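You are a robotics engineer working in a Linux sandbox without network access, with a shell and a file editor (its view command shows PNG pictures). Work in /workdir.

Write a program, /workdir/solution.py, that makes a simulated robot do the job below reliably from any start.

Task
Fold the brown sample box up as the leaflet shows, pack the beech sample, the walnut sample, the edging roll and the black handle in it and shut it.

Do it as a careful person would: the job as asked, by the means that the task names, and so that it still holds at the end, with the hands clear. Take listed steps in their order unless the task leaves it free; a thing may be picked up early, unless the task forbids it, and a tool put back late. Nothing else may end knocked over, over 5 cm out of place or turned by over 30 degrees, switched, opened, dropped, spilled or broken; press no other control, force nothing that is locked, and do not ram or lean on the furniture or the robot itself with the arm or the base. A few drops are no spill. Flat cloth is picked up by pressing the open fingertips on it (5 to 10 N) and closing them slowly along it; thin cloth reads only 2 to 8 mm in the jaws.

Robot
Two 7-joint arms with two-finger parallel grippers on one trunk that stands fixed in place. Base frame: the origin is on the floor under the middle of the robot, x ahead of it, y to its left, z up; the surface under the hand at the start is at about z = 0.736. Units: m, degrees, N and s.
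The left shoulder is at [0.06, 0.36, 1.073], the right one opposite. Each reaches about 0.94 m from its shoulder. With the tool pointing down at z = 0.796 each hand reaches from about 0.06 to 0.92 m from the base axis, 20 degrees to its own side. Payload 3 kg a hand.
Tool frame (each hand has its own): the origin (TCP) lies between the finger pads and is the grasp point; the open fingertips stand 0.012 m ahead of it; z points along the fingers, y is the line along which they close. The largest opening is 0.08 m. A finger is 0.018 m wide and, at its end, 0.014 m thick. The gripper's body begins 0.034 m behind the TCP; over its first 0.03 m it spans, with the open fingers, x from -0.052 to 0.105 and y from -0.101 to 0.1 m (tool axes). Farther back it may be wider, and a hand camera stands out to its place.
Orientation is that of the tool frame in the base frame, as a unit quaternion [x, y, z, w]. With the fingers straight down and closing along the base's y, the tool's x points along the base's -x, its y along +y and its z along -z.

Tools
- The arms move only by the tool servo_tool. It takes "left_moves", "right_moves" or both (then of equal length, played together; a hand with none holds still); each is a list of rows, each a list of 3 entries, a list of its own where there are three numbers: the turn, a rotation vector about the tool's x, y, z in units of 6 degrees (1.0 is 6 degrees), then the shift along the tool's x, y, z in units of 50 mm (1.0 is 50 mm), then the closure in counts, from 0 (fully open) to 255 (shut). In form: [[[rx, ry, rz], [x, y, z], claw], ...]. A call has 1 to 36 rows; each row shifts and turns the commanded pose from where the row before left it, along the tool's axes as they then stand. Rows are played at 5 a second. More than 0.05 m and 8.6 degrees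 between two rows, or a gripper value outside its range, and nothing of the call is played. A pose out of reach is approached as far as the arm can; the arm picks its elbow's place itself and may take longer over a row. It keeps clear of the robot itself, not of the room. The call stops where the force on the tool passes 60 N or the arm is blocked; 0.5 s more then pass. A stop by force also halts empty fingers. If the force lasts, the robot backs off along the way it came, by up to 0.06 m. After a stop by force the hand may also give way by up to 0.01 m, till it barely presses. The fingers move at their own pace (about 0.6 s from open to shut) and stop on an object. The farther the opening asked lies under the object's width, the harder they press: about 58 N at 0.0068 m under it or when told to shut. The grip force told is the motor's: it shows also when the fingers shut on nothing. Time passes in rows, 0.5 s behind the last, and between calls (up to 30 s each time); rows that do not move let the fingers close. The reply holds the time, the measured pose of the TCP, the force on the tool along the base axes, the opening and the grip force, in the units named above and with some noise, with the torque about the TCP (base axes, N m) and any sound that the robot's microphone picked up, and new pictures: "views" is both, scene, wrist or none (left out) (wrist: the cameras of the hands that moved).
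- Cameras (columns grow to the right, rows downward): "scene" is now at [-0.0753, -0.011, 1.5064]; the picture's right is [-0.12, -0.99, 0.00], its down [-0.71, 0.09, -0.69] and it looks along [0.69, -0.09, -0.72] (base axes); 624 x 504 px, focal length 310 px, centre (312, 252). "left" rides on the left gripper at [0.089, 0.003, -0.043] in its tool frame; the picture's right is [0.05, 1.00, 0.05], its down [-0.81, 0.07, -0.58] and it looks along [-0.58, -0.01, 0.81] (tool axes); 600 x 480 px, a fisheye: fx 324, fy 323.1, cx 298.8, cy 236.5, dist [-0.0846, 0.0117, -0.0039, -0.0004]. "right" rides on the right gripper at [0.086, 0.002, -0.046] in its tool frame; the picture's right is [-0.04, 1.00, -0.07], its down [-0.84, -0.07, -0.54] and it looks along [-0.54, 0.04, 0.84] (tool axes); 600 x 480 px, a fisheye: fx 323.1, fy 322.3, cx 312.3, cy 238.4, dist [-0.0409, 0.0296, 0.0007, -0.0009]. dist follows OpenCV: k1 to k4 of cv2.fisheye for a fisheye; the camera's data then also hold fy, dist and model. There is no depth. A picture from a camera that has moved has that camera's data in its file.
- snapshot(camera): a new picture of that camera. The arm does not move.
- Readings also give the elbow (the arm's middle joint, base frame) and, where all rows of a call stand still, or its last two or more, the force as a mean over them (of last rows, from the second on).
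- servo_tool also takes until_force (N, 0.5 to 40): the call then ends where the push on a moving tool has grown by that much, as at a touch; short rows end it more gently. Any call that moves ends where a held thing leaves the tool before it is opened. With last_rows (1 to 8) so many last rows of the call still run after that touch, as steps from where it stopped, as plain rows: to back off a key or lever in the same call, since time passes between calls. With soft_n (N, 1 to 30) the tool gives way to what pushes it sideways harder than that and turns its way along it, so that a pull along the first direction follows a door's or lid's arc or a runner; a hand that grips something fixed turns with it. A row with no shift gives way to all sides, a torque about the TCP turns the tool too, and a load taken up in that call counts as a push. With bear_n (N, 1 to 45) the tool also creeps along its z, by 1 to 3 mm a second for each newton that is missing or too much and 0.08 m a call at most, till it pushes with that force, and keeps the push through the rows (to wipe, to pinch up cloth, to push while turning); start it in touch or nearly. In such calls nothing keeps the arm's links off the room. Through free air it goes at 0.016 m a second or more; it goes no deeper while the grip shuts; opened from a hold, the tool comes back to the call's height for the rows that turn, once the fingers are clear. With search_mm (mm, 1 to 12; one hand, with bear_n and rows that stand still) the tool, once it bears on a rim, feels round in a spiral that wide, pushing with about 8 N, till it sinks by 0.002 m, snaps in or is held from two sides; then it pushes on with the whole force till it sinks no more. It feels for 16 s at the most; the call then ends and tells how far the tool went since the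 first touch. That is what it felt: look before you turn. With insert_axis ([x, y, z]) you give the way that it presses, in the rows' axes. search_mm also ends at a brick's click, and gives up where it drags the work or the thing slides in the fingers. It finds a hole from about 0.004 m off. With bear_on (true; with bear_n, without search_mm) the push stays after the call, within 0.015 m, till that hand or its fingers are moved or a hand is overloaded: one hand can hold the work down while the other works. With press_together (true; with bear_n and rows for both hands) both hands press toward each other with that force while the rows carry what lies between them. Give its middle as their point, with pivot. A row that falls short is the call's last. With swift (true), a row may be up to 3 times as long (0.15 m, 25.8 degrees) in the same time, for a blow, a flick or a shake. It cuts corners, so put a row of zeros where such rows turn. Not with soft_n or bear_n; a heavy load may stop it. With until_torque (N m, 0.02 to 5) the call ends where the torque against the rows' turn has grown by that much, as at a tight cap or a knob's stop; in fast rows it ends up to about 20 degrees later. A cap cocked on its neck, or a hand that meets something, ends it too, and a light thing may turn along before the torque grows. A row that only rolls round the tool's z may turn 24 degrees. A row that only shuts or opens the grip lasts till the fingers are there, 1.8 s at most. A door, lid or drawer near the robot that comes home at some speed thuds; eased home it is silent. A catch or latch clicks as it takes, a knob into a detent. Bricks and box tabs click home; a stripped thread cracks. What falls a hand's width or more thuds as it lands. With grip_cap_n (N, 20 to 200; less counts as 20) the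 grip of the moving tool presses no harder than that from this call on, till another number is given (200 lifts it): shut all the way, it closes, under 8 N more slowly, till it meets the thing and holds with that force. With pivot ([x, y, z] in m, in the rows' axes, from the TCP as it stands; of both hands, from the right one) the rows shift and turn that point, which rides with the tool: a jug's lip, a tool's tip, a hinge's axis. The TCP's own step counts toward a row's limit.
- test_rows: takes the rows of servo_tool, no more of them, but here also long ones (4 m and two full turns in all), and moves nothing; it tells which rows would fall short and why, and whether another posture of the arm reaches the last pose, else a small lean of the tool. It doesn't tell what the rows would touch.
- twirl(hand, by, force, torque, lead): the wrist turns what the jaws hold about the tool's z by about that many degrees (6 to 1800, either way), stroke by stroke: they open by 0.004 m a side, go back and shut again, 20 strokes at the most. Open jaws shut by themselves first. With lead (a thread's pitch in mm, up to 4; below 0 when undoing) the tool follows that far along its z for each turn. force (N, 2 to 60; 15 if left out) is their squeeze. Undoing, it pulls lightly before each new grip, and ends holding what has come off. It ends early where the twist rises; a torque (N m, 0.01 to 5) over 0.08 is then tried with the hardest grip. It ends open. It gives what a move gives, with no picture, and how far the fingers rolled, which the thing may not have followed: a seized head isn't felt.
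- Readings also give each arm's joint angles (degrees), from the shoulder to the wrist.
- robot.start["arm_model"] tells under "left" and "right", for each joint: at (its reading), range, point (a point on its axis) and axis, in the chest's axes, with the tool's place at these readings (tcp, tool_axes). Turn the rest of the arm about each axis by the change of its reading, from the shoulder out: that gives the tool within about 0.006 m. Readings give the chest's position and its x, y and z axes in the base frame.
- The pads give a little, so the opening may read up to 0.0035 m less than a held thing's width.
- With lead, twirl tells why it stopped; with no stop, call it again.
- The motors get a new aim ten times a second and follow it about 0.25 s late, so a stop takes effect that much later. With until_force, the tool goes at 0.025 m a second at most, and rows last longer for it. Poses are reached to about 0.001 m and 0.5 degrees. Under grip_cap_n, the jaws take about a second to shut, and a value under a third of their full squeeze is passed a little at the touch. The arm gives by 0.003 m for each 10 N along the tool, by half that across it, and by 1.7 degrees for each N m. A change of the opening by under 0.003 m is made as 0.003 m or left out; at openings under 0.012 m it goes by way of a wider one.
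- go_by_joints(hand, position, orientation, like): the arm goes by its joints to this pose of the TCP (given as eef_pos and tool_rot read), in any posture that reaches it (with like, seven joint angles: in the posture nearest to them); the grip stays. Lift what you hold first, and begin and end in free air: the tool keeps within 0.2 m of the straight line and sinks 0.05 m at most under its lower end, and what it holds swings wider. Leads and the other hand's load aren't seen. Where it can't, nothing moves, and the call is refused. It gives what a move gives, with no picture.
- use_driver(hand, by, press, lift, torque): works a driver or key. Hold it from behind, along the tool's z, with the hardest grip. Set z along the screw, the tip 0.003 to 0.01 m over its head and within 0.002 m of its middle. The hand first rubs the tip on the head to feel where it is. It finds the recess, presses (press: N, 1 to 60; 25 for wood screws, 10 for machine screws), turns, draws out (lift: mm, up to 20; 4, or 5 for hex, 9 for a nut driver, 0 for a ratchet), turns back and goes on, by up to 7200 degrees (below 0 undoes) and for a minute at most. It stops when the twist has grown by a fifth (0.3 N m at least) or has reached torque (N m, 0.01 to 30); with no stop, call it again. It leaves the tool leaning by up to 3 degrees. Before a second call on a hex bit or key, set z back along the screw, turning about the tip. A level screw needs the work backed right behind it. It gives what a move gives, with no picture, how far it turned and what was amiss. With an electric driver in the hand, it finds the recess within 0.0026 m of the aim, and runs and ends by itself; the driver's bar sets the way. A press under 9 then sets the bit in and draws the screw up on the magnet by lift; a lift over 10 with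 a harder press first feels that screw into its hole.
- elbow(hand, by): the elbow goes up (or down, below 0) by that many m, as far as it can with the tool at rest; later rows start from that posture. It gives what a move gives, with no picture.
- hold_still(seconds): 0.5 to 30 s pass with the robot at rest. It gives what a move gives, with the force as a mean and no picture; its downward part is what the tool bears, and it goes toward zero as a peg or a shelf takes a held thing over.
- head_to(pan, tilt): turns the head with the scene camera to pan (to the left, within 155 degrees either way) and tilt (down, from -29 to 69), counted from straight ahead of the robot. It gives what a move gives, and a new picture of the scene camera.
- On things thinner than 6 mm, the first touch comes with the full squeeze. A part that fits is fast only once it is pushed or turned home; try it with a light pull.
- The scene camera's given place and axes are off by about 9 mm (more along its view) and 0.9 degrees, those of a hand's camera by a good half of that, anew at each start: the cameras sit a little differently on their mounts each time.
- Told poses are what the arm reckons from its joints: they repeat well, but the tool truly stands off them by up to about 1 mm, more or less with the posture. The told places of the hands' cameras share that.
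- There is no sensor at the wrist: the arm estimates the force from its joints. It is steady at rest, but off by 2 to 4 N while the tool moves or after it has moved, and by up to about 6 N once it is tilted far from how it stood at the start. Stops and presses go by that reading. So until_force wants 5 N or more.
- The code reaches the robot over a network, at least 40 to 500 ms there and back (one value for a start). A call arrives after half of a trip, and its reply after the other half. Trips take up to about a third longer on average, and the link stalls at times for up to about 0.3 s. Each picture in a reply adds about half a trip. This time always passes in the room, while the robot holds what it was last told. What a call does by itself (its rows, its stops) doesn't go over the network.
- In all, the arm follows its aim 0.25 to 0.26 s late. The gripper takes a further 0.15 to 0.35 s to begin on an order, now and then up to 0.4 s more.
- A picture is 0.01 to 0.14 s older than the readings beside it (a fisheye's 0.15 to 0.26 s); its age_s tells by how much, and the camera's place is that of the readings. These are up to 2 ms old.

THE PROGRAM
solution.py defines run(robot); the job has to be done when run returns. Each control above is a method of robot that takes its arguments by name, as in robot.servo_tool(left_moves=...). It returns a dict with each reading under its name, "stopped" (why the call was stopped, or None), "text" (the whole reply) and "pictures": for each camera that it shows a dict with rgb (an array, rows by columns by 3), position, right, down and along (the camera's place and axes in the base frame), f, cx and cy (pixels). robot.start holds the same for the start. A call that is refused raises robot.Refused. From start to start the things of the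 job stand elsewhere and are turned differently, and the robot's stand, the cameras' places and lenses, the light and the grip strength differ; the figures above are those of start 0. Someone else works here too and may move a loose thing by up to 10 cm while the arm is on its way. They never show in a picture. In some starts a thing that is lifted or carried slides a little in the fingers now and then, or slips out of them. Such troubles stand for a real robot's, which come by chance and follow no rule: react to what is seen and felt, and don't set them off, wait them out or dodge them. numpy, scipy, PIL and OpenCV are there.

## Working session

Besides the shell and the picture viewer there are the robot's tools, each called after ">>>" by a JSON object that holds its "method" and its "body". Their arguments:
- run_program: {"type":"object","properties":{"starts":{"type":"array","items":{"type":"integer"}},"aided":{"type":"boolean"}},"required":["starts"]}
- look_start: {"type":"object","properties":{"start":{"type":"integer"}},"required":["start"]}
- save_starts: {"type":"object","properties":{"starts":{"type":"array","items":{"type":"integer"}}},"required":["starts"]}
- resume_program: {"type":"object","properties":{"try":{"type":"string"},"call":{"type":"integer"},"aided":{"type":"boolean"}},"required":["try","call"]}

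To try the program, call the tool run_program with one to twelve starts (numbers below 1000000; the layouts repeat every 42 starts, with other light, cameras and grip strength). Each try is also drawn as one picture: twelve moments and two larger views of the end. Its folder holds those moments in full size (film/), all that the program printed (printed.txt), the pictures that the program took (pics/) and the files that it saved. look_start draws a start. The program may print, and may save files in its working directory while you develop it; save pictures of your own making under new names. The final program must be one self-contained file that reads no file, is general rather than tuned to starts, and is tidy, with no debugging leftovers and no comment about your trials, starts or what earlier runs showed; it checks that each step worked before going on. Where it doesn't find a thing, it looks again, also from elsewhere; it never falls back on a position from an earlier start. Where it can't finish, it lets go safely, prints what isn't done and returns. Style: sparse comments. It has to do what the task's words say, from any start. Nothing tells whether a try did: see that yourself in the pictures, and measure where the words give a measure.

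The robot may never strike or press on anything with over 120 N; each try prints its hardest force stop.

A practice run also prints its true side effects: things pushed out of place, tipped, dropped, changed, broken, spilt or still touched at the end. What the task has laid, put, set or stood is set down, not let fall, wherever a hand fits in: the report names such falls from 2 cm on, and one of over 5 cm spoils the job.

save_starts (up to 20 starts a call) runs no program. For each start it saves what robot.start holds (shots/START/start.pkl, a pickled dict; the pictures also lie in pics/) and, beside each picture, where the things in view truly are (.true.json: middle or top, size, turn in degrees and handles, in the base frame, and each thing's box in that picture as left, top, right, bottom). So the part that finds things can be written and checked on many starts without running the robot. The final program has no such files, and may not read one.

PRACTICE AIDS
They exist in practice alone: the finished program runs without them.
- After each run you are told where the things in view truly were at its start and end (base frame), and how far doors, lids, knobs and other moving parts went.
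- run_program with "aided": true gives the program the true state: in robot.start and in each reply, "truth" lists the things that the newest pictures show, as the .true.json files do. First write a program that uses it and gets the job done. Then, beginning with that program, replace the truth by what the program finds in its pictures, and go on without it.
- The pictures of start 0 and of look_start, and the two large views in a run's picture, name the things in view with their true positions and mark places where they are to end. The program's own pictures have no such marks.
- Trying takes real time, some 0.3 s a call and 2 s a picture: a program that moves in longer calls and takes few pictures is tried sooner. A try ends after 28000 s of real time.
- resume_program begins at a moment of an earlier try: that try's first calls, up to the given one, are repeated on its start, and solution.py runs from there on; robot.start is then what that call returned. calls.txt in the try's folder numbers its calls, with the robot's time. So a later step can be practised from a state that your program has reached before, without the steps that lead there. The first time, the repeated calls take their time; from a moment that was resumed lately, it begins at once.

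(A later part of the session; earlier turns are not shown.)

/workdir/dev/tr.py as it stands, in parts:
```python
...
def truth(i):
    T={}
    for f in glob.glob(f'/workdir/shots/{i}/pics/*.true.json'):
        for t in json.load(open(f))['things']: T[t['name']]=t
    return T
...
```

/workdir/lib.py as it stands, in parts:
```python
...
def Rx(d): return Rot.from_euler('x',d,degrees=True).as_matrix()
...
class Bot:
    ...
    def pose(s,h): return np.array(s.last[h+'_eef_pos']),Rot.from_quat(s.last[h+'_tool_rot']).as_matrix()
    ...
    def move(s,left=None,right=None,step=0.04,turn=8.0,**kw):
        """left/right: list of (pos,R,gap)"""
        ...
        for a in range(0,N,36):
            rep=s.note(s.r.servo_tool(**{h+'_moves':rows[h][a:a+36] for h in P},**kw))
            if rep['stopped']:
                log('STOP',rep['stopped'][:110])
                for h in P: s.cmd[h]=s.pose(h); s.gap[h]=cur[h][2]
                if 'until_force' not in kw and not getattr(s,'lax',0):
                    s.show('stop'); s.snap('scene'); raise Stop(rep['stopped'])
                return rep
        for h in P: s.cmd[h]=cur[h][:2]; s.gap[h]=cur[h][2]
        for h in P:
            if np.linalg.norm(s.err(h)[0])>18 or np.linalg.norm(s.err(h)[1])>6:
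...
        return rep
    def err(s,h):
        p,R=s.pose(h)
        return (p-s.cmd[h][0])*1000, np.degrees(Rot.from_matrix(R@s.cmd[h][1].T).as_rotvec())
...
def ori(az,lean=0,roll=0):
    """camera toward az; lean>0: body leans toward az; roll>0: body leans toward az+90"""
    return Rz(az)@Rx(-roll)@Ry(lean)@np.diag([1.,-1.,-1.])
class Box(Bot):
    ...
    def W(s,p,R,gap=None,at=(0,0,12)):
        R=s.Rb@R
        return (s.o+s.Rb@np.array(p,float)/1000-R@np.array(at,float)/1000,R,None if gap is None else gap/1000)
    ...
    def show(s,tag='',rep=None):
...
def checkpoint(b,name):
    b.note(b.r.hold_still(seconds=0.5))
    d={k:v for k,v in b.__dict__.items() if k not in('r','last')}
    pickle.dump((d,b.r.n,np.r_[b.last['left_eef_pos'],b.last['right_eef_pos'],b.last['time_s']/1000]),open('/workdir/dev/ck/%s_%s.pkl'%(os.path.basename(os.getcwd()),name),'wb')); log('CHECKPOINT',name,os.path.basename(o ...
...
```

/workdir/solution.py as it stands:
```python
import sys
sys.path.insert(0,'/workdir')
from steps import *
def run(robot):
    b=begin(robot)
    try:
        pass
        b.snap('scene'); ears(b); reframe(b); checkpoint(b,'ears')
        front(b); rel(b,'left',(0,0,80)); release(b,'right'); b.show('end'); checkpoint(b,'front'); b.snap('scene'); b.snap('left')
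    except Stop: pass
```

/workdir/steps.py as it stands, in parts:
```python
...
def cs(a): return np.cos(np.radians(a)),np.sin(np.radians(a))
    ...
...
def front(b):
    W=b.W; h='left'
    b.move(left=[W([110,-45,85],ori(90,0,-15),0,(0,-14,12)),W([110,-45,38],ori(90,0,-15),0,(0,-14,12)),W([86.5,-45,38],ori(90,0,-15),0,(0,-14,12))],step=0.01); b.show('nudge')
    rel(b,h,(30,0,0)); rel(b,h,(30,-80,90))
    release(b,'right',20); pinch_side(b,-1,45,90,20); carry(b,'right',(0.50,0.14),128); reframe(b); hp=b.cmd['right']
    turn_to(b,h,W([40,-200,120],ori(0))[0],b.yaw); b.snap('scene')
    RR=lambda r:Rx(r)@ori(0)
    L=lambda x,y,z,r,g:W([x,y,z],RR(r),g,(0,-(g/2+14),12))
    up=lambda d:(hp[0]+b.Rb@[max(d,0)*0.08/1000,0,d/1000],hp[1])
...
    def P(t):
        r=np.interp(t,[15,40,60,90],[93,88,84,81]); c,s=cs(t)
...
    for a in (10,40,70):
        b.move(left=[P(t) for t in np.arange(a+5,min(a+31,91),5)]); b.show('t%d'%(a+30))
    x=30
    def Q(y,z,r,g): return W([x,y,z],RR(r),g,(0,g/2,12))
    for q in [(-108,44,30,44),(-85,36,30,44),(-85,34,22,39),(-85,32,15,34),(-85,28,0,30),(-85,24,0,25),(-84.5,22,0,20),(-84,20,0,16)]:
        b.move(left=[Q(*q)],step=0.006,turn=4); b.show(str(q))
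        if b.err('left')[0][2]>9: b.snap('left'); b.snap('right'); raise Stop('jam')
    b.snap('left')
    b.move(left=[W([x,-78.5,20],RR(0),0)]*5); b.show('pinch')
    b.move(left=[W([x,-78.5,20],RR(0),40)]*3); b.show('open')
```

```bash
cd /workdir; python3 - <<'E'
s=open('lib.py').read()
s=s.replace("""        for h in P: s.cmd[h]=cur[h][:2]; s.gap[h]=cur[h][2]
""","""        for h in P: s.cmd[h]=cur[h][:2]; s.gap[h]=cur[h][2]
        for h in P:
            if h+' hand out of reach' in rep['text'] and np.linalg.norm(s.err(h)[0])<18: s.cmd[h]=s.pose(h)
""")
open('lib.py','w').write(s)
s=open('steps.py').read()
s=s.replace("[93,88,84,81]","[93,91,91,92]").replace("def front(b):\n    W=b.W; h='left'\n","def front(b):\n    W=b.W; h='left'; b.cmd[h]=b.pose(h)\n").replace("min(a+31,91)","min(a+31,86)")
s=s.replace("    x=30\n","    x=30; checkpoint(b,'up'); roll_over(b)\ndef roll_over(b):\n    W=b.W; x=30; RR=lambda r:Rx(r)@ori(0); L=lambda x,y,z,r,g:W([x,y,z],RR(r),g,(0,-(g/2+14),12))\n    for T0 in (0,30):\n        b.move(left=[L(x,-83+42*cs(T)[1]-1.5*cs(T)[0],50.4+42*cs(T)[0]+1.5*cs(T)[1],30,44) for T in range(T0+6,T0+31,6)]); b.show('T%d'%(T0+30))\n")
s=s.replace("[(-108,44,30,44),(-85,36,30,44),(-85,34,22,39),(-85,32,15,34),(-85,28,0,30),(-85,24,0,25),(-84.5,22,0,20),(-84,20,0,16)]","[(-88,38,30,44),(-86,32,26,44),(-86,30,18,44),(-86,28,10,39),(-85,26,0,34),(-84,20,0,28)]")
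s=s.replace("b.move(left=[W([x,-78.5,20],RR(0),0)]*5); b.show('pinch')","b.move(left=[Q(-84,21,0,20)]*2+[Q(-84,22,0,13)]*2+[W([x,-78.5,22],RR(0),0)]*5,grip_cap_n=60); b.show('pinch')").replace("W([x,-78.5,20],RR(0),40)","W([x,-78.5,22],RR(0),40)")
open('steps.py','w').write(s)
E
sed -i "/ears(b); reframe/d" solution.py
```

```text
(no output)
```

>>> {"method": "resume_program", "body": {"try": "032_start40", "call": 102, "aided": true}}

```text
start 40: the program ran to its end; ended at 298 s after 36 calls; force stops 0; side effects: none; picture: runs/033_start40/film.png
truly, at the start (base frame, m): brown sample box middle [0.54, -0.037, 0.733], turned 81.0 degrees; beech sample middle [0.827, -0.225, 0.74], turned 172.0 degrees; brown sample box inside top [0.538, -0.037, 0.735], turned 81.0 degrees; walnut sample middle [0.571, -0.335, 0.74], turned -32.0 degrees; edging roll middle [0.662, -0.399, 0.741], turned -72.0 degrees; black handle middle [0.83, -0.351, 0.738], turned -22.0 degrees; brown sample box right front ear middle [0.663, 0.057, 0.733], turned to -0.0 degrees (shut 90.0, open 0.0); brown sample box front wall middle [0.645, -0.053, 0.733], turned to -0.0 degrees (shut 90.0, open 0.0); brown sample box wall top middle [0.673, -0.057, 0.733], turned to -0.0 degrees (shut 90.0, open 0.0); brown sample box inner wall middle [0.7, -0.061, 0.733], turned to -0.0 degrees (shut 90.0, open 0.0); brown sample box right side middle [0.556, 0.073, 0.733], turned to 0.0 degrees (shut 90.0, open 0.0); brown sample box left front ear middle [0.63, -0.163, 0.733], turned to -0.0 degrees (shut 90.0, open 0.0); brown sample box left side middle [0.523, -0.147, 0.733], turned to 0.0 degrees (shut 90.0, open 0.0); aerial coupler middle [0.507, -0.64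, 0.751], turned -94.0 degrees; brown sample box right back ear middle [0.452, 0.088, 0.733], turned to 0.0 degrees (shut 90.0, open 0.0); leaflet middle [0.969, 0.043, 0.865], turned -93.0 degrees
truly, at the end (base frame, m): brown sample box middle [0.501, 0.14, 0.734], turned 128.0 degrees; beech sample middle [0.827, -0.225, 0.74], turned 172.0 degrees; brown sample box inside top [0.5, 0.139, 0.735], turned 128.0 degrees; walnut sample middle [0.571, -0.335, 0.74], turned -32.0 degrees; edging roll middle [0.662, -0.399, 0.741], turned -72.0 degrees; black handle middle [0.83, -0.351, 0.738], turned -22.0 degrees; brown sample box inner wall middle [0.572, 0.195, 0.791], turned to 41.7 degrees (shut 90.0, open 0.0); brown sample box left back ear middle [0.476, 0.046, 0.758], turned to 91.7 degrees (shut 90.0, open 0.0); brown sample box left side middle [0.554, 0.072, 0.758], turned to 89.9 degrees (shut 90.0, open 0.0); brown sample box wall top middle [0.589, 0.209, 0.775], turned to 55.1 degrees (shut 90.0, open 0.0); brown sample box right front ear middle [0.528, 0.234, 0.758], turned to 88.0 degrees (shut 90.0, open 0.0); brown sample box front wall middle [0.577, 0.2, 0.753], turned to 51.5 degrees (shut 90.0, open 0.0); brown sample box left front ear middle [0.599, 0.144, 0.758], turned to 87.8 degrees (shut 90.0, open 0.0); brown sample box right side middle [0.448, 0.208, 0.758], turned to 90.4 degrees (shut 90.0, open 0.0); brown sample box back wall middle [0.417, 0.075, 0.733], turned to -0.0 degrees (shut 90.0, open 0.0); brown sample box right back ear middle [0.404, 0.139, 0.758], turned to 91.7 degrees (shut 90.0, open 0.0)
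truly, parts that move: brown sample box right front ear turns from 90 (shut) to 0 (open) degrees: -0 at the start, -27.4 to 149.5 on the way, 88 at the end; brown sample box front wall turns from 90 (shut) to 0 (open) degrees: -0 at the start, -0 to 90.6 on the way, 51.5 at the end; brown sample box wall top turns from 90 (shut) to 0 (open) degrees: -0 at the start, -0 to 98 on the way, 55.1 at the end; brown sample box inner wall turns from 90 (shut) to 0 (open) degrees: -0 at the start, -0 to 74.4 on the way, 41.7 at the end; brown sample box right side turns from 90 (shut) to 0 (open) degrees: 0 at the start, 0 to 91.1 on the way, 90.4 at the end; brown sample box left front ear turns from 90 (shut) to 0 (open) degrees: -0 at the start, -25.6 to 148.7 on the way, 87.8 at the end; brown sample box left side turns from 90 (shut) to 0 (open) degrees: 0 at the start, 0 to 91.1 on the way, 89.9 at the end; brown sample box right back ear turns from 90 (shut) to 0 (open) degrees: 0 at the start, -27.4 to 155.1 on the way, 91.7 at the end
```

```bash
cd /workdir; dev/p 1 | grep -v -E '^(pinch t1|frame)'
```

```text
== /workdir/runs/033_start40
resumed 032_start40_ears.pkl
nudge t242 Rs=91 l:e -0.5 -0.4 -0.2
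pinch t254 l:e -1.6 -0.4 0.8
carried t256
under t266 Ls=79 box 1 1 24 y-0 t11 r:e -0.9 -0.7 0.1
down t268 Ls=90 F=13 T=7 I=6 box 0 0 1 y-0 t0 l:F -1 -4 -1 r:e -0.5 -1.4 3.7 r:F 0 0 7
t40 t270 F=33 T=8 I=7 box 1 2 1 y2 t0
t70 t272 F=64 T=7 I=6
t100 t274 Rfe=89 Lfe=89 F=80 l:e -0.3 -0.2 0.4 l:F -2 -4 4
CHECKPOINT up 033_start40 call 121
T30 t277 Lfe=90 F=90 T=12 I=10 l:e -0.7 -1.3 2.0
T60 t278 T=42 I=13 l:e -1.4 -0.0 2.3 l:F 1 -3 8
(-88, 38, 30, 44) t280 Rfe=91 Lfe=91 T=58 I=12 l:e -0.2 -3.3 1.7 l:F -1 -9 5
(-86, 32, 26, 44) t281 T=77 I=10 box 1 3 0 y1 t0 l:e -0.6 -2.4 2.2
(-86, 30, 18, 44) t282 T=92 l:F -1 -6 6
(-86, 28, 10, 39) t283 Lfe=90 F=89 T=98 I=22 l:e -0.6 -1.6 3.4 l:F 0 -4 10
(-85, 26, 0, 34) t284 I=40 box 1 2 0 y1 t0 l:e -1.4 0.1 1.7
(-84, 20, 0, 28) t286 Rfe=90 I=51 l:e -1.2 -0.3 3.0
pinch t289 T=88 I=74 box 1 -2 2 y-0 t1 l:e -2.2 2.8 0.5 l:F -4 5 7 l:g18.0 r:e 0.4 -2.8 3.9 r:F 3 -6 6
   left hand  row 1 (row 1: the arm can't take that pose from this posture; short by 0.0 m and 4.0 degrees)
open t291 F=86 T=75 I=68 l:e 0.0 0.0 0.0 l:F -3 1 1
end t296 Rfe=88 Lfe=88 F=52 T=55 I=42 box -1 -0 1 y-0 t0 l:e 1.2 -4.2 -1.5 l:F -1 -2 1 r:e -1.3 -0.5 -0.4 r:F -1 -2 -1
CHECKPOINT front 033_start40 call 136
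```

```bash
cd /workdir; ls; cat lib.py
```

```text
__pycache__
dev
lib.py
pics
runs
shots
solution.py
start0
steps.py
import numpy as np, pickle, time
from scipy.spatial.transform import Rotation as Rot
np.set_printoptions(precision=4, suppress=True, linewidth=200)
def log(*a):
    with open('log.txt','a') as f: print(*a,file=f)
class Stop(Exception): pass
HANDS=('left','right')
def Rz(d): return Rot.from_euler('z',d,degrees=True).as_matrix()
def Rx(d): return Rot.from_euler('x',d,degrees=True).as_matrix()
def Ry(d): return Rot.from_euler('y',d,degrees=True).as_matrix()
DOWN=np.diag([-1.,1.,-1.])
class Bot:
    def __init__(s,robot):
        s.r=robot; s.last=robot.start; s.T={}
        s.cmd={}; s.gap={}
        for h in HANDS:
            s.cmd[h]=s.pose(h); s.gap[h]=s.last[h+'_finger_gap']
        s.note(robot.start)
    def note(s,rep):
        if 'left_eef_pos' in rep: s.last=rep
        for l in rep.get('text','').split('\n'):
            if 'out of reach' in l and 'short by' in l: log('  ',l[:10],l[58:170])
            if 'click' in l or 'thud' in l or 'sound' in l or 'heard' in l: log('  HEARD',l[:150])
        t=rep.get('truth')
        if t:
            for th in (t['things'] if isinstance(t,dict) and 'things' in t else t):
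                if isinstance(th,dict): s.T[th['name'].replace('brown sample ','').replace('box ','')]=th
        return rep
    def pose(s,h): return np.array(s.last[h+'_eef_pos']),Rot.from_quat(s.last[h+'_tool_rot']).as_matrix()
    def force(s,h): return np.array(s.last[h+'_force'])
    def move(s,left=None,right=None,step=0.04,turn=8.0,**kw):
        """left/right: list of (pos,R,gap)"""
        P={h:p for h,p in (('left',left),('right',right)) if p is not None}
        cur={h:(*s.cmd[h],s.gap[h]) for h in P}
        rows={h:[] for h in P}
        n=max(len(p) for p in P.values())
        for i in range(n):
            tg={}
            k=1
            for h,p in P.items():
                w=p[min(i,len(p)-1)]
                w=tuple(cur[h][j] if (j>=len(w) or w[j] is None) else w[j] for j in range(3))
                tg[h]=(np.array(w[0],float),w[1],w[2])
                k=max(k,int(np.ceil(np.linalg.norm(tg[h][0]-cur[h][0])/step-1e-6)),int(np.ceil(np.degrees(Rot.from_matrix(cur[h][1].T@w[1]).magnitude())/turn-1e-6)))
            for h in P:
                p0,R0,g0=cur[h]; p1,R1,g1=tg[h]
                rv=Rot.from_matrix(R0.T@R1).as_rotvec()/k
                for j in range(k):
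                    Rj=R0@Rot.from_rotvec(rv*j).as_matrix()
                    rows[h].append([(np.degrees(rv)/6).tolist(),(Rj.T@(p1-p0)/k/0.05).tolist(),int(round(np.clip(255*(1-g1/0.08),0,255)))])
                cur[h]=tg[h]
        N=len(next(iter(rows.values())))
        for a in range(0,N,36):
            rep=s.note(s.r.servo_tool(**{h+'_moves':rows[h][a:a+36] for h in P},**kw))
            if rep['stopped']:
                log('STOP',rep['stopped'][:110])
                for h in P: s.cmd[h]=s.pose(h); s.gap[h]=cur[h][2]
                if 'until_force' not in kw and not getattr(s,'lax',0):
                    s.show('stop'); s.snap('scene'); raise Stop(rep['stopped'])
                return rep
        for h in P: s.cmd[h]=cur[h][:2]; s.gap[h]=cur[h][2]
        for h in P:
            if h+' hand out of reach' in rep['text'] and np.linalg.norm(s.err(h)[0])<18: s.cmd[h]=s.pose(h)
        for h in P:
            if np.linalg.norm(s.err(h)[0])>18 or np.linalg.norm(s.err(h)[1])>6:
                log('SHORT',h,[l[:170] for l in rep['text'].split('\n') if 'reach' in l or 'joint ang' in l]); s.show('short'); s.snap('scene'); raise Stop('short')
        return rep
    def err(s,h):
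        p,R=s.pose(h)
        return (p-s.cmd[h][0])*1000, np.degrees(Rot.from_matrix(R@s.cmd[h][1].T).as_rotvec())
    def snap(s,c): return s.note(s.r.snapshot(camera=c))['pictures'][c]
def project(c,P):
    P=np.asarray(P,float); d=P-np.array(c['position'])
    x,y,z=d@np.array(c['right']),d@np.array(c['down']),d@np.array(c['along'])
    if c.get('model')=='fisheye':
        r=np.hypot(x,y)+1e-12; th=np.arctan2(r,z); k=c['dist']; t2=th*th
        td=th*(1+t2*(k[0]+t2*(k[1]+t2*(k[2]+t2*k[3]))))
        return np.stack([c['cx']+c['f']*td*x/r,c['cy']+c['fy']*td*y/r],-1)
    return np.stack([c['cx']+c['f']*x/z,c['cy']+c['f']*y/z],-1)
def rectify(c,o,u,v,ur,vr,res):
    import cv2
    U,V=np.meshgrid(np.arange(ur[0],ur[1],res),np.arange(vr[0],vr[1],res))
    uv=project(c,np.array(o)+U[...,None]*np.array(u)+V[...,None]*np.array(v)).astype(np.float32)
    return cv2.remap(np.ascontiguousarray(c['rgb']),uv[...,0],uv[...,1],cv2.INTER_CUBIC)
def gridded(c,o,u,v,ur,vr,res,name,g=0.01,gain=1.0):
    import cv2
    im=np.clip(rectify(c,o,u,v,ur,vr,res).astype(float)*gain,0,255).astype(np.uint8); ov=im.copy()
    for a in np.arange(np.ceil(ur[0]/g),ur[1]/g):
        x=int((a*g-ur[0])/res); cv2.line(ov,(x,0),(x,im.shape[0]),(0,255,255),1)
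    for a in np.arange(np.ceil(vr[0]/g),vr[1]/g):
        y=int((a*g-vr[0])/res); cv2.line(ov,(0,y),(im.shape[1],y),(0,255,255),1)
    im=cv2.addWeighted(im,0.8,ov,0.2,0)
    for a in np.arange(np.ceil(ur[0]/g),ur[1]/g): cv2.putText(im,'%d'%round(a*g*1000),(int((a*g-ur[0])/res),12),0,0.35,(255,255,0))
    for a in np.arange(np.ceil(vr[0]/g),vr[1]/g): cv2.putText(im,'%d'%round(a*g*1000),(0,int((a*g-vr[0])/res)),0,0.35,(255,255,0))
    if name: cv2.imwrite(name,im[...,::-1])
    return im
SHORT={'right side':'Rs','left side':'Ls','right front ear':'Rfe','left front ear':'Lfe','right back ear':'Rbe','left back ear':'Lbe','front wall':'F','wall top':'T','inner wall':'I','back wall':'B','lid':'L','right lid wing':'Rw','left lid wing':'Lw','lid flap':'Fl'}
def ori(az,lean=0,roll=0):
    """camera toward az; lean>0: body leans toward az; roll>0: body leans toward az+90"""
    return Rz(az)@Rx(-roll)@Ry(lean)@np.diag([1.,-1.,-1.])
class Box(Bot):
    def frame(s,o,yaw): s.o=np.array(o,float); s.Rb=Rz(yaw); s.yaw=yaw
    def W(s,p,R,gap=None,at=(0,0,12)):
        R=s.Rb@R
        return (s.o+s.Rb@np.array(p,float)/1000-R@np.array(at,float)/1000,R,None if gap is None else gap/1000)
    def B(s,p): return s.Rb.T@(np.array(p)-s.o)*1000
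    def show(s,tag='',rep=None):
        rep=rep or s.last
        T={t['name'].replace('brown sample ','').replace('box ',''):t for t in rep.get('truth') or []}
        old=s.__dict__.setdefault('old',{})
        def ch(k,v,tol):
            if k in old and np.max(np.abs(np.array(v)-old[k]))<tol: return False
            old[k]=np.array(v); return True
        out='%s t%.0f '%(tag,s.last['time_s'])+' '.join('%s=%.0f'%(v,T[k]['now']) for k,v in SHORT.items() if k in T and ch(k,T[k]['now'],1))
        if 'box' in T:
            v=[*s.B(T['box']['centre']),T['box']['yaw']-s.yaw,T['box']['tilt']]
            if ch('box',v,1.3): out+=' box %.0f %.0f %.0f y%.0f t%.0f'%tuple(v)
        for h in HANDS:
            e=s.Rb.T@s.err(h)[0]; F=s.Rb.T@s.force(h); g=s.last[h+'_finger_gap']*1000
            if ch(h+'e',e,0.9): out+=' %s:e %.1f %.1f %.1f'%(h[0],*e)
            if ch(h+'F',F,3): out+=' %s:F %.0f %.0f %.0f'%(h[0],*F)
            if ch(h+'g',g,0.4) and abs(g-s.gap[h]*1000)>1.8: out+=' %s:g%.1f'%(h[0],g)
        log(' '.join(out.split()))
PIV={'box':None,'right side':(86.5,0),'left side':(-86.5,0),'front wall':(0,-81.6),'back wall':(0,81.6)}
FLAT={'lid':(0,130.8),'lid flap':(0,284.1),'wall top':(0,-130.5),'inner wall':(0,-137.4)}
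def true_pose(rep):
    T={t['name'].replace('brown sample ','').replace('box ',''):t for t in rep.get('truth') or []}
    if 'box' not in T: return None
    A=[(0,0)];B=[T['box']['centre'][:2]]
    for k,v in PIV.items():
        if v and k in T: A.append(v);B.append(T[k]['pivot'][:2])
    A=np.array(A)/1000;B=np.array(B); y0=T['box']['yaw']
    mid=[np.array(T[k][f][:2]) for k in ('lid','lid flap','wall top','inner wall','front wall','back wall') if k in T for f in ('pivot','centre')]
    from scipy.optimize import least_squares
    def res(x):
        R=Rz(x[2])[:2,:2]
        return np.r_[((B-x[:2])@R-A).ravel(),[((m-x[:2])@R)[0] for m in mid],(x[2]-y0)*0.001]*1000
    return least_squares(res,[*B[0],y0]).x
def reframe(b,z=None):
    x=true_pose(b.last); old=b.B([x[0],x[1],0])[:2]; dy=x[2]-b.yaw
    b.frame([x[0],x[1],b.o[2] if z is None else z],x[2]); log('frame',np.round(x,4),'moved',np.round(old,1),round(dy,2))
import glob,os
class Counted:
    def __init__(s,r): s._r=r; s.n=0; s.start=r.start; s.Refused=r.Refused
    def __getattr__(s,k):
        f=getattr(s._r,k)
        def g(*a,**kw):
            s.n+=1; return f(*a,**kw)
        return g
def ckkey(rep): return '%.3f_%.3f_%.3f_%.3f'%(*rep['left_eef_pos'][:2],*rep['right_eef_pos'][:2])
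def checkpoint(b,name):
    b.note(b.r.hold_still(seconds=0.5))
    d={k:v for k,v in b.__dict__.items() if k not in('r','last')}
    pickle.dump((d,b.r.n,np.r_[b.last['left_eef_pos'],b.last['right_eef_pos'],b.last['time_s']/1000]),open('/workdir/dev/ck/%s_%s.pkl'%(os.path.basename(os.getcwd()),name),'wb')); log('CHECKPOINT',name,os.path.basename(os.getcwd()),'call',b.r.n)
def begin(robot):
    b=Box(Counted(robot)); st=robot.start
    if st['time_s']>1:
        key=np.r_[st['left_eef_pos'],st['right_eef_pos'],st['time_s']/1000]
        c=[(pickle.load(open(f,'rb')),f) for f in glob.glob('/workdir/dev/ck/*.pkl')]
        (d,n,k),f=min(c,key=lambda x:np.linalg.norm(x[0][2]-key)); b.__dict__.update(d); b.r.n=n; log('resumed',os.path.basename(f))
    else:
        x=true_pose(st); b.frame([x[0],x[1],b.T['box']['foot_top_z'][0]+0.001],x[2]); log('box',np.round(x,3))
    return b
```

```bash
cd /workdir; cat steps.py; cat solution.py
```

```text
from lib import *
H={1:'left',-1:'right'}
def out(s): return 0 if s>0 else 180
def tipz(b,h,at):
    p,R=b.pose(h); return b.B(p+R@np.array(at)/1000)[2]
def hold_base(b,h,xy,R,at=(0,0,12),gap=30,deep=15,s=-1):
    W=b.W
    b.move(**{h:[W([*xy,100],R,gap,at),W([*xy,12],R,gap,at)]})
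    b.move(**{h:[W([*xy,0],R,gap,at)]},step=0.0015)
    z=tipz(b,h,at); b.o[2]+=(z-3)/1000
    b.move(**{h:[W([*xy,3-deep],R,gap,at)]},step=0.004); b.show('hold %.1f'%z)
    F=b.Rb.T@b.force(h); rel(b,h,((F[0]+s*3)/3.5,F[1]/3.5,(F[2]-35)/3),step=0.003); b.show('relief')
def raise_side(b,s,y,az,top=161,h=None):
    h=h or H[s]; W=b.W
    e=-s*(1 if az==90 else -1); at=(0,e*14,12); RR=lambda r:Ry(s*r)@ori(az)
    L=lambda x,z,r=0:W([s*x,y,z],RR(r),0,at)
    b.move(**{h:[L(146,100),L(146,8)]})
    b.move(**{h:[L(146,-2)]},step=0.0012); z=tipz(b,h,at); b.show('table %.1f'%z)
    r=49.2-4
    b.move(**{h:[L(143,z-0.5),L(86.5+r,z-1.2)]},step=0.003); b.show('pre')
    A=lambda t,r:L(86.5+r*cs(t)[0]+3*cs(t)[1],z-1.2+r*cs(t)[1],t*0.15)
    b.move(**{h:[A(t,r) for t in np.arange(6,49,6)]+[A(48,r)]*8}); b.show('lift')
    if s*(b.Rb.T@b.err(h)[0])[0]<1: raise Stop('slip')
    b.move(**{h:[A(36,r+2),A(26,r+6),L(142,12,8),L(140,7,12)]}); b.show('set')
    P=lambda a,r,ro:L(86.5+r*cs(a)[0]+1.5*cs(a)[1],1.5+r*cs(a)[1]-1.5*cs(a)[0],ro)
    b.move(**{h:[L(130,8,15),P(20,40,18),P(35,38,22),P(50,38,24),P(65,38,24),P(80,38,26),P(95,38,28)]},step=0.006); b.show('95')
    b.move(**{h:[P(110,38,28),P(125,38,28),P(140,38,24)]},step=0.006); b.show('140')
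    b.move(**{h:[P(150,39,22),P(top,40,20)]},step=0.004); b.show('top')
    b.note(b.r.hold_still(seconds=7))
    b.move(**{h:[P(140,40,24),P(120,40,26),P(100,40,26),P(80,40,26),L(105,40,25)]},step=0.01)
    b.move(**{h:[L(115,80,10)]}); b.show('rest')
def pinch_side(b,s,y,az,lean=0,z=30,a=90,h=None):
    h=h or H[s]; W=b.W; R=Ry(s*(90-a))@ori(az,lean); x=86.5+(z-1.5)/np.tan(np.radians(a))
    b.move(**{h:[W([s*90,y,80],R,50),W([s*88,y,z],R,50)]},step=0.02)
    b.move(**{h:[W([s*x,y,z],R,25)]})
    b.move(**{h:[W([s*x,y,z],R,0)]},grip_cap_n=30); b.show('pinch')
def carry(b,h,xy,yaw):
    p,R=b.cmd[h]; pl,Rl=b.Rb.T@(p-b.o),b.Rb.T@R; o0,y0=b.o.copy(),b.yaw; o1=np.r_[xy,o0[2]]
    n=int(max(abs(yaw-y0)/4,np.linalg.norm(o1-o0)/0.015))+1
    b.move(**{h:[(o0+(o1-o0)*min(1,1.5*t)+Rz(y0+(yaw-y0)*t)@pl+[0,0,0.001],Rz(y0+(yaw-y0)*t)@Rl) for t in np.arange(1,n+1)/n]})
    b.frame(o1,yaw); b.show('carried')
def rel(b,h,d,gap=None,**kw):
    p,R=b.cmd[h]; return b.move(**{h:[(p+b.Rb@np.array(d)/1000,R,None if gap is None else gap/1000)]},**kw)
def turn_to(b,h,p,az):
    R=b.cmd[h][1]; mid={'left':110,'right':250}[h]; wrap=lambda a:(a-mid+180)%360-180+mid
    a0=wrap(np.degrees(np.arctan2(R[1,0],R[0,0]))); a1=wrap(az); p0=b.cmd[h][0]
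    b.move(**{h:[(p0+(np.array(p)-p0)*t,ori(a0+(a1-a0)*t)) for t in (1/3,2/3,1)]}); elbow(b,h)
def elbow(b,h):
    try: b.note(b.r.elbow(hand=h,by=0.2))
    except b.r.Refused as e: log('elbow refused',str(e)[:80])
def first_side(b):
    W=b.W
    az=90 if b.yaw>75 else 270
    ah=(90-b.yaw)*0.6
    turn_to(b,'left',W([30,30,180],ori(0))[0],b.yaw+ah)
    hold_base(b,'left',(20,30),ori(ah,15),(7,0,12))
    turn_to(b,'right',W([-165,-50,150],ori(0))[0],b.yaw+az)
    raise_side(b,-1,-50,az)
    rel(b,'left',(0,0,100)); turn_to(b,'left',[0.45,0.45,b.o[2]+0.2],180)
    reframe(b)
    pinch_side(b,-1,-30,az)
    carry(b,'right',(0.54,0.11),100)
    rel(b,'right',(0,0,0),40); rel(b,'right',(0,0,70)); b.snap('scene'); b.note(b.r.hold_still(seconds=0.5)); reframe(b)
def second_side(b):
    W=b.W
    turn_to(b,'right',W([-35,-40,120],ori(0))[0],b.yaw+180)
    hold_base(b,'right',(-35,-40),ori(180),s=1)
    raise_side(b,1,55,90)
    rel(b,'left',(100,0,50)); rel(b,'right',(0,0,100)); reframe(b)
def cs(a): return np.cos(np.radians(a)),np.sin(np.radians(a))
def fold_ear(b,s,e,top=156,dwell=7):
    h=H[s]; Y=np.array([0,e,0.]); ca,sa=cs(86); u=np.array([s*ca,0,sa]); n=np.array([-s*sa,0,ca])
    def P(E,up,roll,g,off=0,r=43):
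        c,sn=cs(E)
        return b.W(np.array([s*86.5,e*78.2,1.5])+u*up+r*(Y*c+n*sn)+(1.5+off+7*abs(c)+9*abs(sn))*(Y*sn-n*c),Ry(s*roll)@ori(90),g,(0,-s*(g/2+7),12))
    b.move(**{h:[P(-30,85,22,0,10),P(-30,14,22,0,10)]},step=0.02)
    b.move(**{h:[P(E,np.interp(E,[45,80],[14,21]),22,0) for E in np.arange(-30,61,10)]}); b.show('e60')
    b.move(**{h:[P(70,19,22,0),P(80,21,20,0),P(88,24,8,0),P(88,24,6,26),P(88,24,5,52),P(88,24,5,52)]}); b.show('e90')
    b.move(**{h:[P(E,25,5,52,r=40) for E in np.linspace(100,top,6)]}); b.show('etop')
    b.note(b.r.hold_still(seconds=dwell))
    b.move(**{h:[P(E,25,5,52,r=40) for E in np.linspace(top,60,6)]+[P(60,85,5,52)]}); b.show('erest')
def release(b,h,up=55):
    rel(b,h,(0,0,0),50); rel(b,h,(0,0,up))
def ears(b):
    W=b.W
    rel(b,'right',(-100,0,0)); turn_to(b,'right',W([-150,-100,120],ori(0))[0],b.yaw+90)
    elbow(b,'left'); pinch_side(b,1,45,90); fold_ear(b,-1,-1,150)
    pinch_side(b,-1,-45,90); release(b,'left'); fold_ear(b,1,1)
    release(b,'right')
    b.move(left=[W([160,100,90],ori(90)),W([160,-45,90],ori(90))],right=[W([-160,-45,90],ori(90)),W([-160,100,90],ori(90))]); elbow(b,'left'); elbow(b,'right'); reframe(b)
    pinch_side(b,1,-45,90); fold_ear(b,-1,1)
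    pinch_side(b,-1,45,90); release(b,'left'); fold_ear(b,1,-1,150)
def front(b):
    W=b.W; h='left'; b.cmd[h]=b.pose(h)
    b.move(left=[W([110,-45,85],ori(90,0,-15),0,(0,-14,12)),W([110,-45,38],ori(90,0,-15),0,(0,-14,12)),W([86.5,-45,38],ori(90,0,-15),0,(0,-14,12))],step=0.01); b.show('nudge')
    rel(b,h,(30,0,0)); rel(b,h,(30,-80,90))
    release(b,'right',20); pinch_side(b,-1,45,90,20); carry(b,'right',(0.50,0.14),128); reframe(b); hp=b.cmd['right']
    turn_to(b,h,W([40,-200,120],ori(0))[0],b.yaw); b.snap('scene')
    RR=lambda r:Rx(r)@ori(0)
    L=lambda x,y,z,r,g:W([x,y,z],RR(r),g,(0,-(g/2+14),12))
    up=lambda d:(hp[0]+b.Rb@[max(d,0)*0.08/1000,0,d/1000],hp[1])
    b.move(left=[L(-18,-195,60,20,0),L(-18,-195,13,20,0)],right=[up(0),up(40)],step=0.015)
    b.move(left=[L(-18,-178,13,20,0)],step=0.005); b.show('under')
    b.move(left=[L(-18,-173,22,22,0)],right=[up(-4)],step=0.005); b.show('down')
    def P(t):
        r=np.interp(t,[15,40,60,90],[93,91,91,92]); c,s=cs(t)
        return L(np.interp(t,[30,90],[-18,30]),-81.6-r*c,r*s,min(30,t*0.4+17),np.interp(t,[45,85],[0,44]))
    for a in (10,40,70):
        b.move(left=[P(t) for t in np.arange(a+5,min(a+31,86),5)]); b.show('t%d'%(a+30))
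    x=30; checkpoint(b,'up'); roll_over(b)
def roll_over(b):
    W=b.W; x=30; RR=lambda r:Rx(r)@ori(0); L=lambda x,y,z,r,g:W([x,y,z],RR(r),g,(0,-(g/2+14),12))
    for T0 in (0,30):
        b.move(left=[L(x,-83+42*cs(T)[1]-1.5*cs(T)[0],50.4+42*cs(T)[0]+1.5*cs(T)[1],30,44) for T in range(T0+6,T0+31,6)]); b.show('T%d'%(T0+30))
    def Q(y,z,r,g): return W([x,y,z],RR(r),g,(0,g/2,12))
    for q in [(-88,38,30,44),(-86,32,26,44),(-86,30,18,44),(-86,28,10,39),(-85,26,0,34),(-84,20,0,28)]:
        b.move(left=[Q(*q)],step=0.006,turn=4); b.show(str(q))
        if b.err('left')[0][2]>9: b.snap('left'); b.snap('right'); raise Stop('jam')
    b.snap('left')
    b.move(left=[Q(-84,21,0,20)]*2+[Q(-84,22,0,13)]*2+[W([x,-78.5,22],RR(0),0)]*5,grip_cap_n=60); b.show('pinch')
    b.move(left=[W([x,-78.5,22],RR(0),40)]*3); b.show('open')
import sys
sys.path.insert(0,'/workdir')
from steps import *
def run(robot):
    b=begin(robot)
    try:
        pass
        front(b); rel(b,'left',(0,0,80)); release(b,'right'); b.show('end'); checkpoint(b,'front'); b.snap('scene'); b.snap('left')
    except Stop: pass
```

View /workdir/start0/pics/000_scene.png

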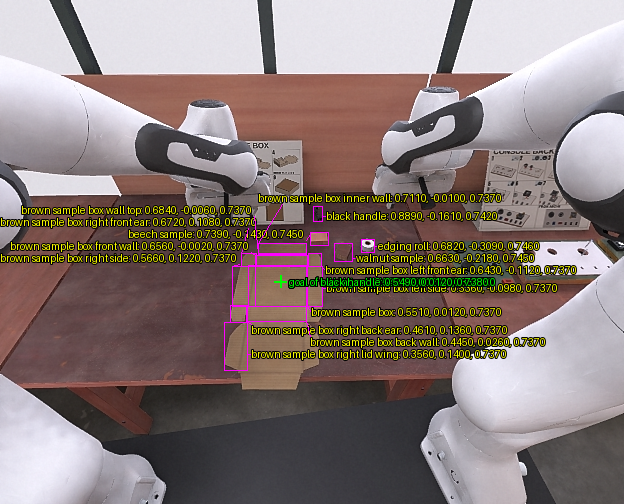

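```bash
cd /workdir; ls runs | tail -5; ls runs/033_start40 runs/033_start40/pics; cat runs/033_start40/log.txt; cat dev/m.py; cat dev/p; cat dev/tr.py; ls dev
```

```text
029_start40
030_start40
031_start40
032_start40
033_start40
runs/033_start40:
calls.txt
film
film.png
log.txt
pics
printed.txt
solution.py

runs/033_start40/pics:
149_scene.json
149_scene.png
166_left.json
166_left.png
174_scene.json
174_scene.png
175_left.json
175_left.png
resumed 032_start40_ears.pkl
nudge t242 Rs=91 l:e -0.5 -0.4 -0.2
pinch t254 l:e -1.6 -0.4 0.8
carried t256
frame [  0.5003   0.1401 128.0366] moved [-0.1 -0.4] 0.04
under t266 Ls=79 box 1 1 24 y-0 t11 r:e -0.9 -0.7 0.1
down t268 Ls=90 F=13 T=7 I=6 box 0 0 1 y-0 t0 l:F -1 -4 -1 r:e -0.5 -1.4 3.7 r:F 0 0 7
t40 t270 F=33 T=8 I=7 box 1 2 1 y2 t0
t70 t272 F=64 T=7 I=6
t100 t274 Rfe=89 Lfe=89 F=80 l:e -0.3 -0.2 0.4 l:F -2 -4 4
CHECKPOINT up 033_start40 call 121
T30 t277 Lfe=90 F=90 T=12 I=10 l:e -0.7 -1.3 2.0
T60 t278 T=42 I=13 l:e -1.4 -0.0 2.3 l:F 1 -3 8
(-88, 38, 30, 44) t280 Rfe=91 Lfe=91 T=58 I=12 l:e -0.2 -3.3 1.7 l:F -1 -9 5
(-86, 32, 26, 44) t281 T=77 I=10 box 1 3 0 y1 t0 l:e -0.6 -2.4 2.2
(-86, 30, 18, 44) t282 T=92 l:F -1 -6 6
(-86, 28, 10, 39) t283 Lfe=90 F=89 T=98 I=22 l:e -0.6 -1.6 3.4 l:F 0 -4 10
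(-85, 26, 0, 34) t284 I=40 box 1 2 0 y1 t0 l:e -1.4 0.1 1.7
(-84, 20, 0, 28) t286 Rfe=90 I=51 l:e -1.2 -0.3 3.0
pinch t289 T=88 I=74 box 1 -2 2 y-0 t1 l:e -2.2 2.8 0.5 l:F -4 5 7 l:g18.0 r:e 0.4 -2.8 3.9 r:F 3 -6 6
   left hand  row 1 (row 1: the arm can't take that pose from this posture; short by 0.0 m and 4.0 degrees)
open t291 F=86 T=75 I=68 l:e 0.0 0.0 0.0 l:F -3 1 1
end t296 Rfe=88 Lfe=88 F=52 T=55 I=42 box -1 -0 1 y-0 t0 l:e 1.2 -4.2 -1.5 l:F -1 -2 1 r:e -1.3 -0.5 -0.4 r:F -1 -2 -1
CHECKPOINT front 033_start40 call 136
import sys,glob,os
from PIL import Image,ImageDraw
# usage: m.py run(or 'last') cols scale names...
run=sys.argv[1]
runs=sorted(glob.glob('/workdir/runs/*'),key=lambda p:int(os.path.basename(p).split('_')[0]))
d=runs[-1] if run=='last' else [r for r in runs if int(os.path.basename(r).split('_')[0])==int(run)][0]
cols=int(sys.argv[2]); sc=float(sys.argv[3])
fs=[]
for p in sys.argv[4:] or ['*']:
    fs+=[f for f in sorted(glob.glob(f'{d}/pics/*{p}*.png')) if not os.path.basename(f).startswith('000') or p.startswith('000')]
w,h=int(624*sc),int(504*sc)
W=Image.new('RGB',(cols*w,-(-len(fs)//cols)*h))
for i,f in enumerate(fs):
    im=Image.open(f).convert('RGB')
    if 'scene' in f and os.environ.get('CROP'):
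        im=im.crop(eval(os.environ['CROP']))
    if 'scene' not in f and not os.environ.get('NOROT'): im=im.rotate(180)
    im=im.resize((w,h),Image.LANCZOS); ImageDraw.Draw(im).text((3,3),os.path.basename(f),fill=(255,255,0))
    W.paste(im,((i%cols)*w,(i//cols)*h))
W.save('/workdir/dev/m.png'); print(d,len(fs))
#!/bin/bash
d=$(ls -d /workdir/runs/* | sort -V | tail -${1:-1})
for x in $d; do echo "== $x"; cat $x/log.txt 2>/dev/null || cat $x/printed.txt; done
import json,glob,pickle,numpy as np
def truth(i):
    T={}
    for f in glob.glob(f'/workdir/shots/{i}/pics/*.true.json'):
        for t in json.load(open(f))['things']: T[t['name']]=t
    return T
def start(i): return pickle.load(open(f'/workdir/shots/{i}/start.pkl','rb'))
ALL=list(range(46))+[84,85]
a.png
b.png
c.png
ck
lay.py
m.png
m.py
p
sides1.py
tr.py
```

```bash
cd /workdir; CROP="(150,170,410,380)" python3 dev/m.py 33 2 1.0; python3 - <<'E'
import sys; sys.path.insert(0,'dev')
from tr import *
T=truth(40)
for k,v in T.items():
    if 'inner' in k or k.endswith('box') or 'flap' in k or 'goal' in k: print(v)
E
```

```text
/workdir/runs/033_start40 4
{'name': 'brown sample box', 'centre': [0.54, -0.037, 0.733], 'size': [0.173, 0.163, 0.003], 'yaw': 81.0, 'tilt': 0, 'foot_top_z': [0.732, 0.735], 'box': [164, -40, 356, 101]}
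{'name': 'brown sample box inner wall', 'centre': [0.7, -0.061, 0.733], 'handles': [[0.716, -0.063, 0.733]], 'moves': 'turns', 'axis': [-0.15, -0.99, 0.0], 'pivot': [0.676, -0.057, 0.733], 'now': -0.0, 'shut_open': [90.0, 0.0], 'box': [199, 122, 329, 167]}
```

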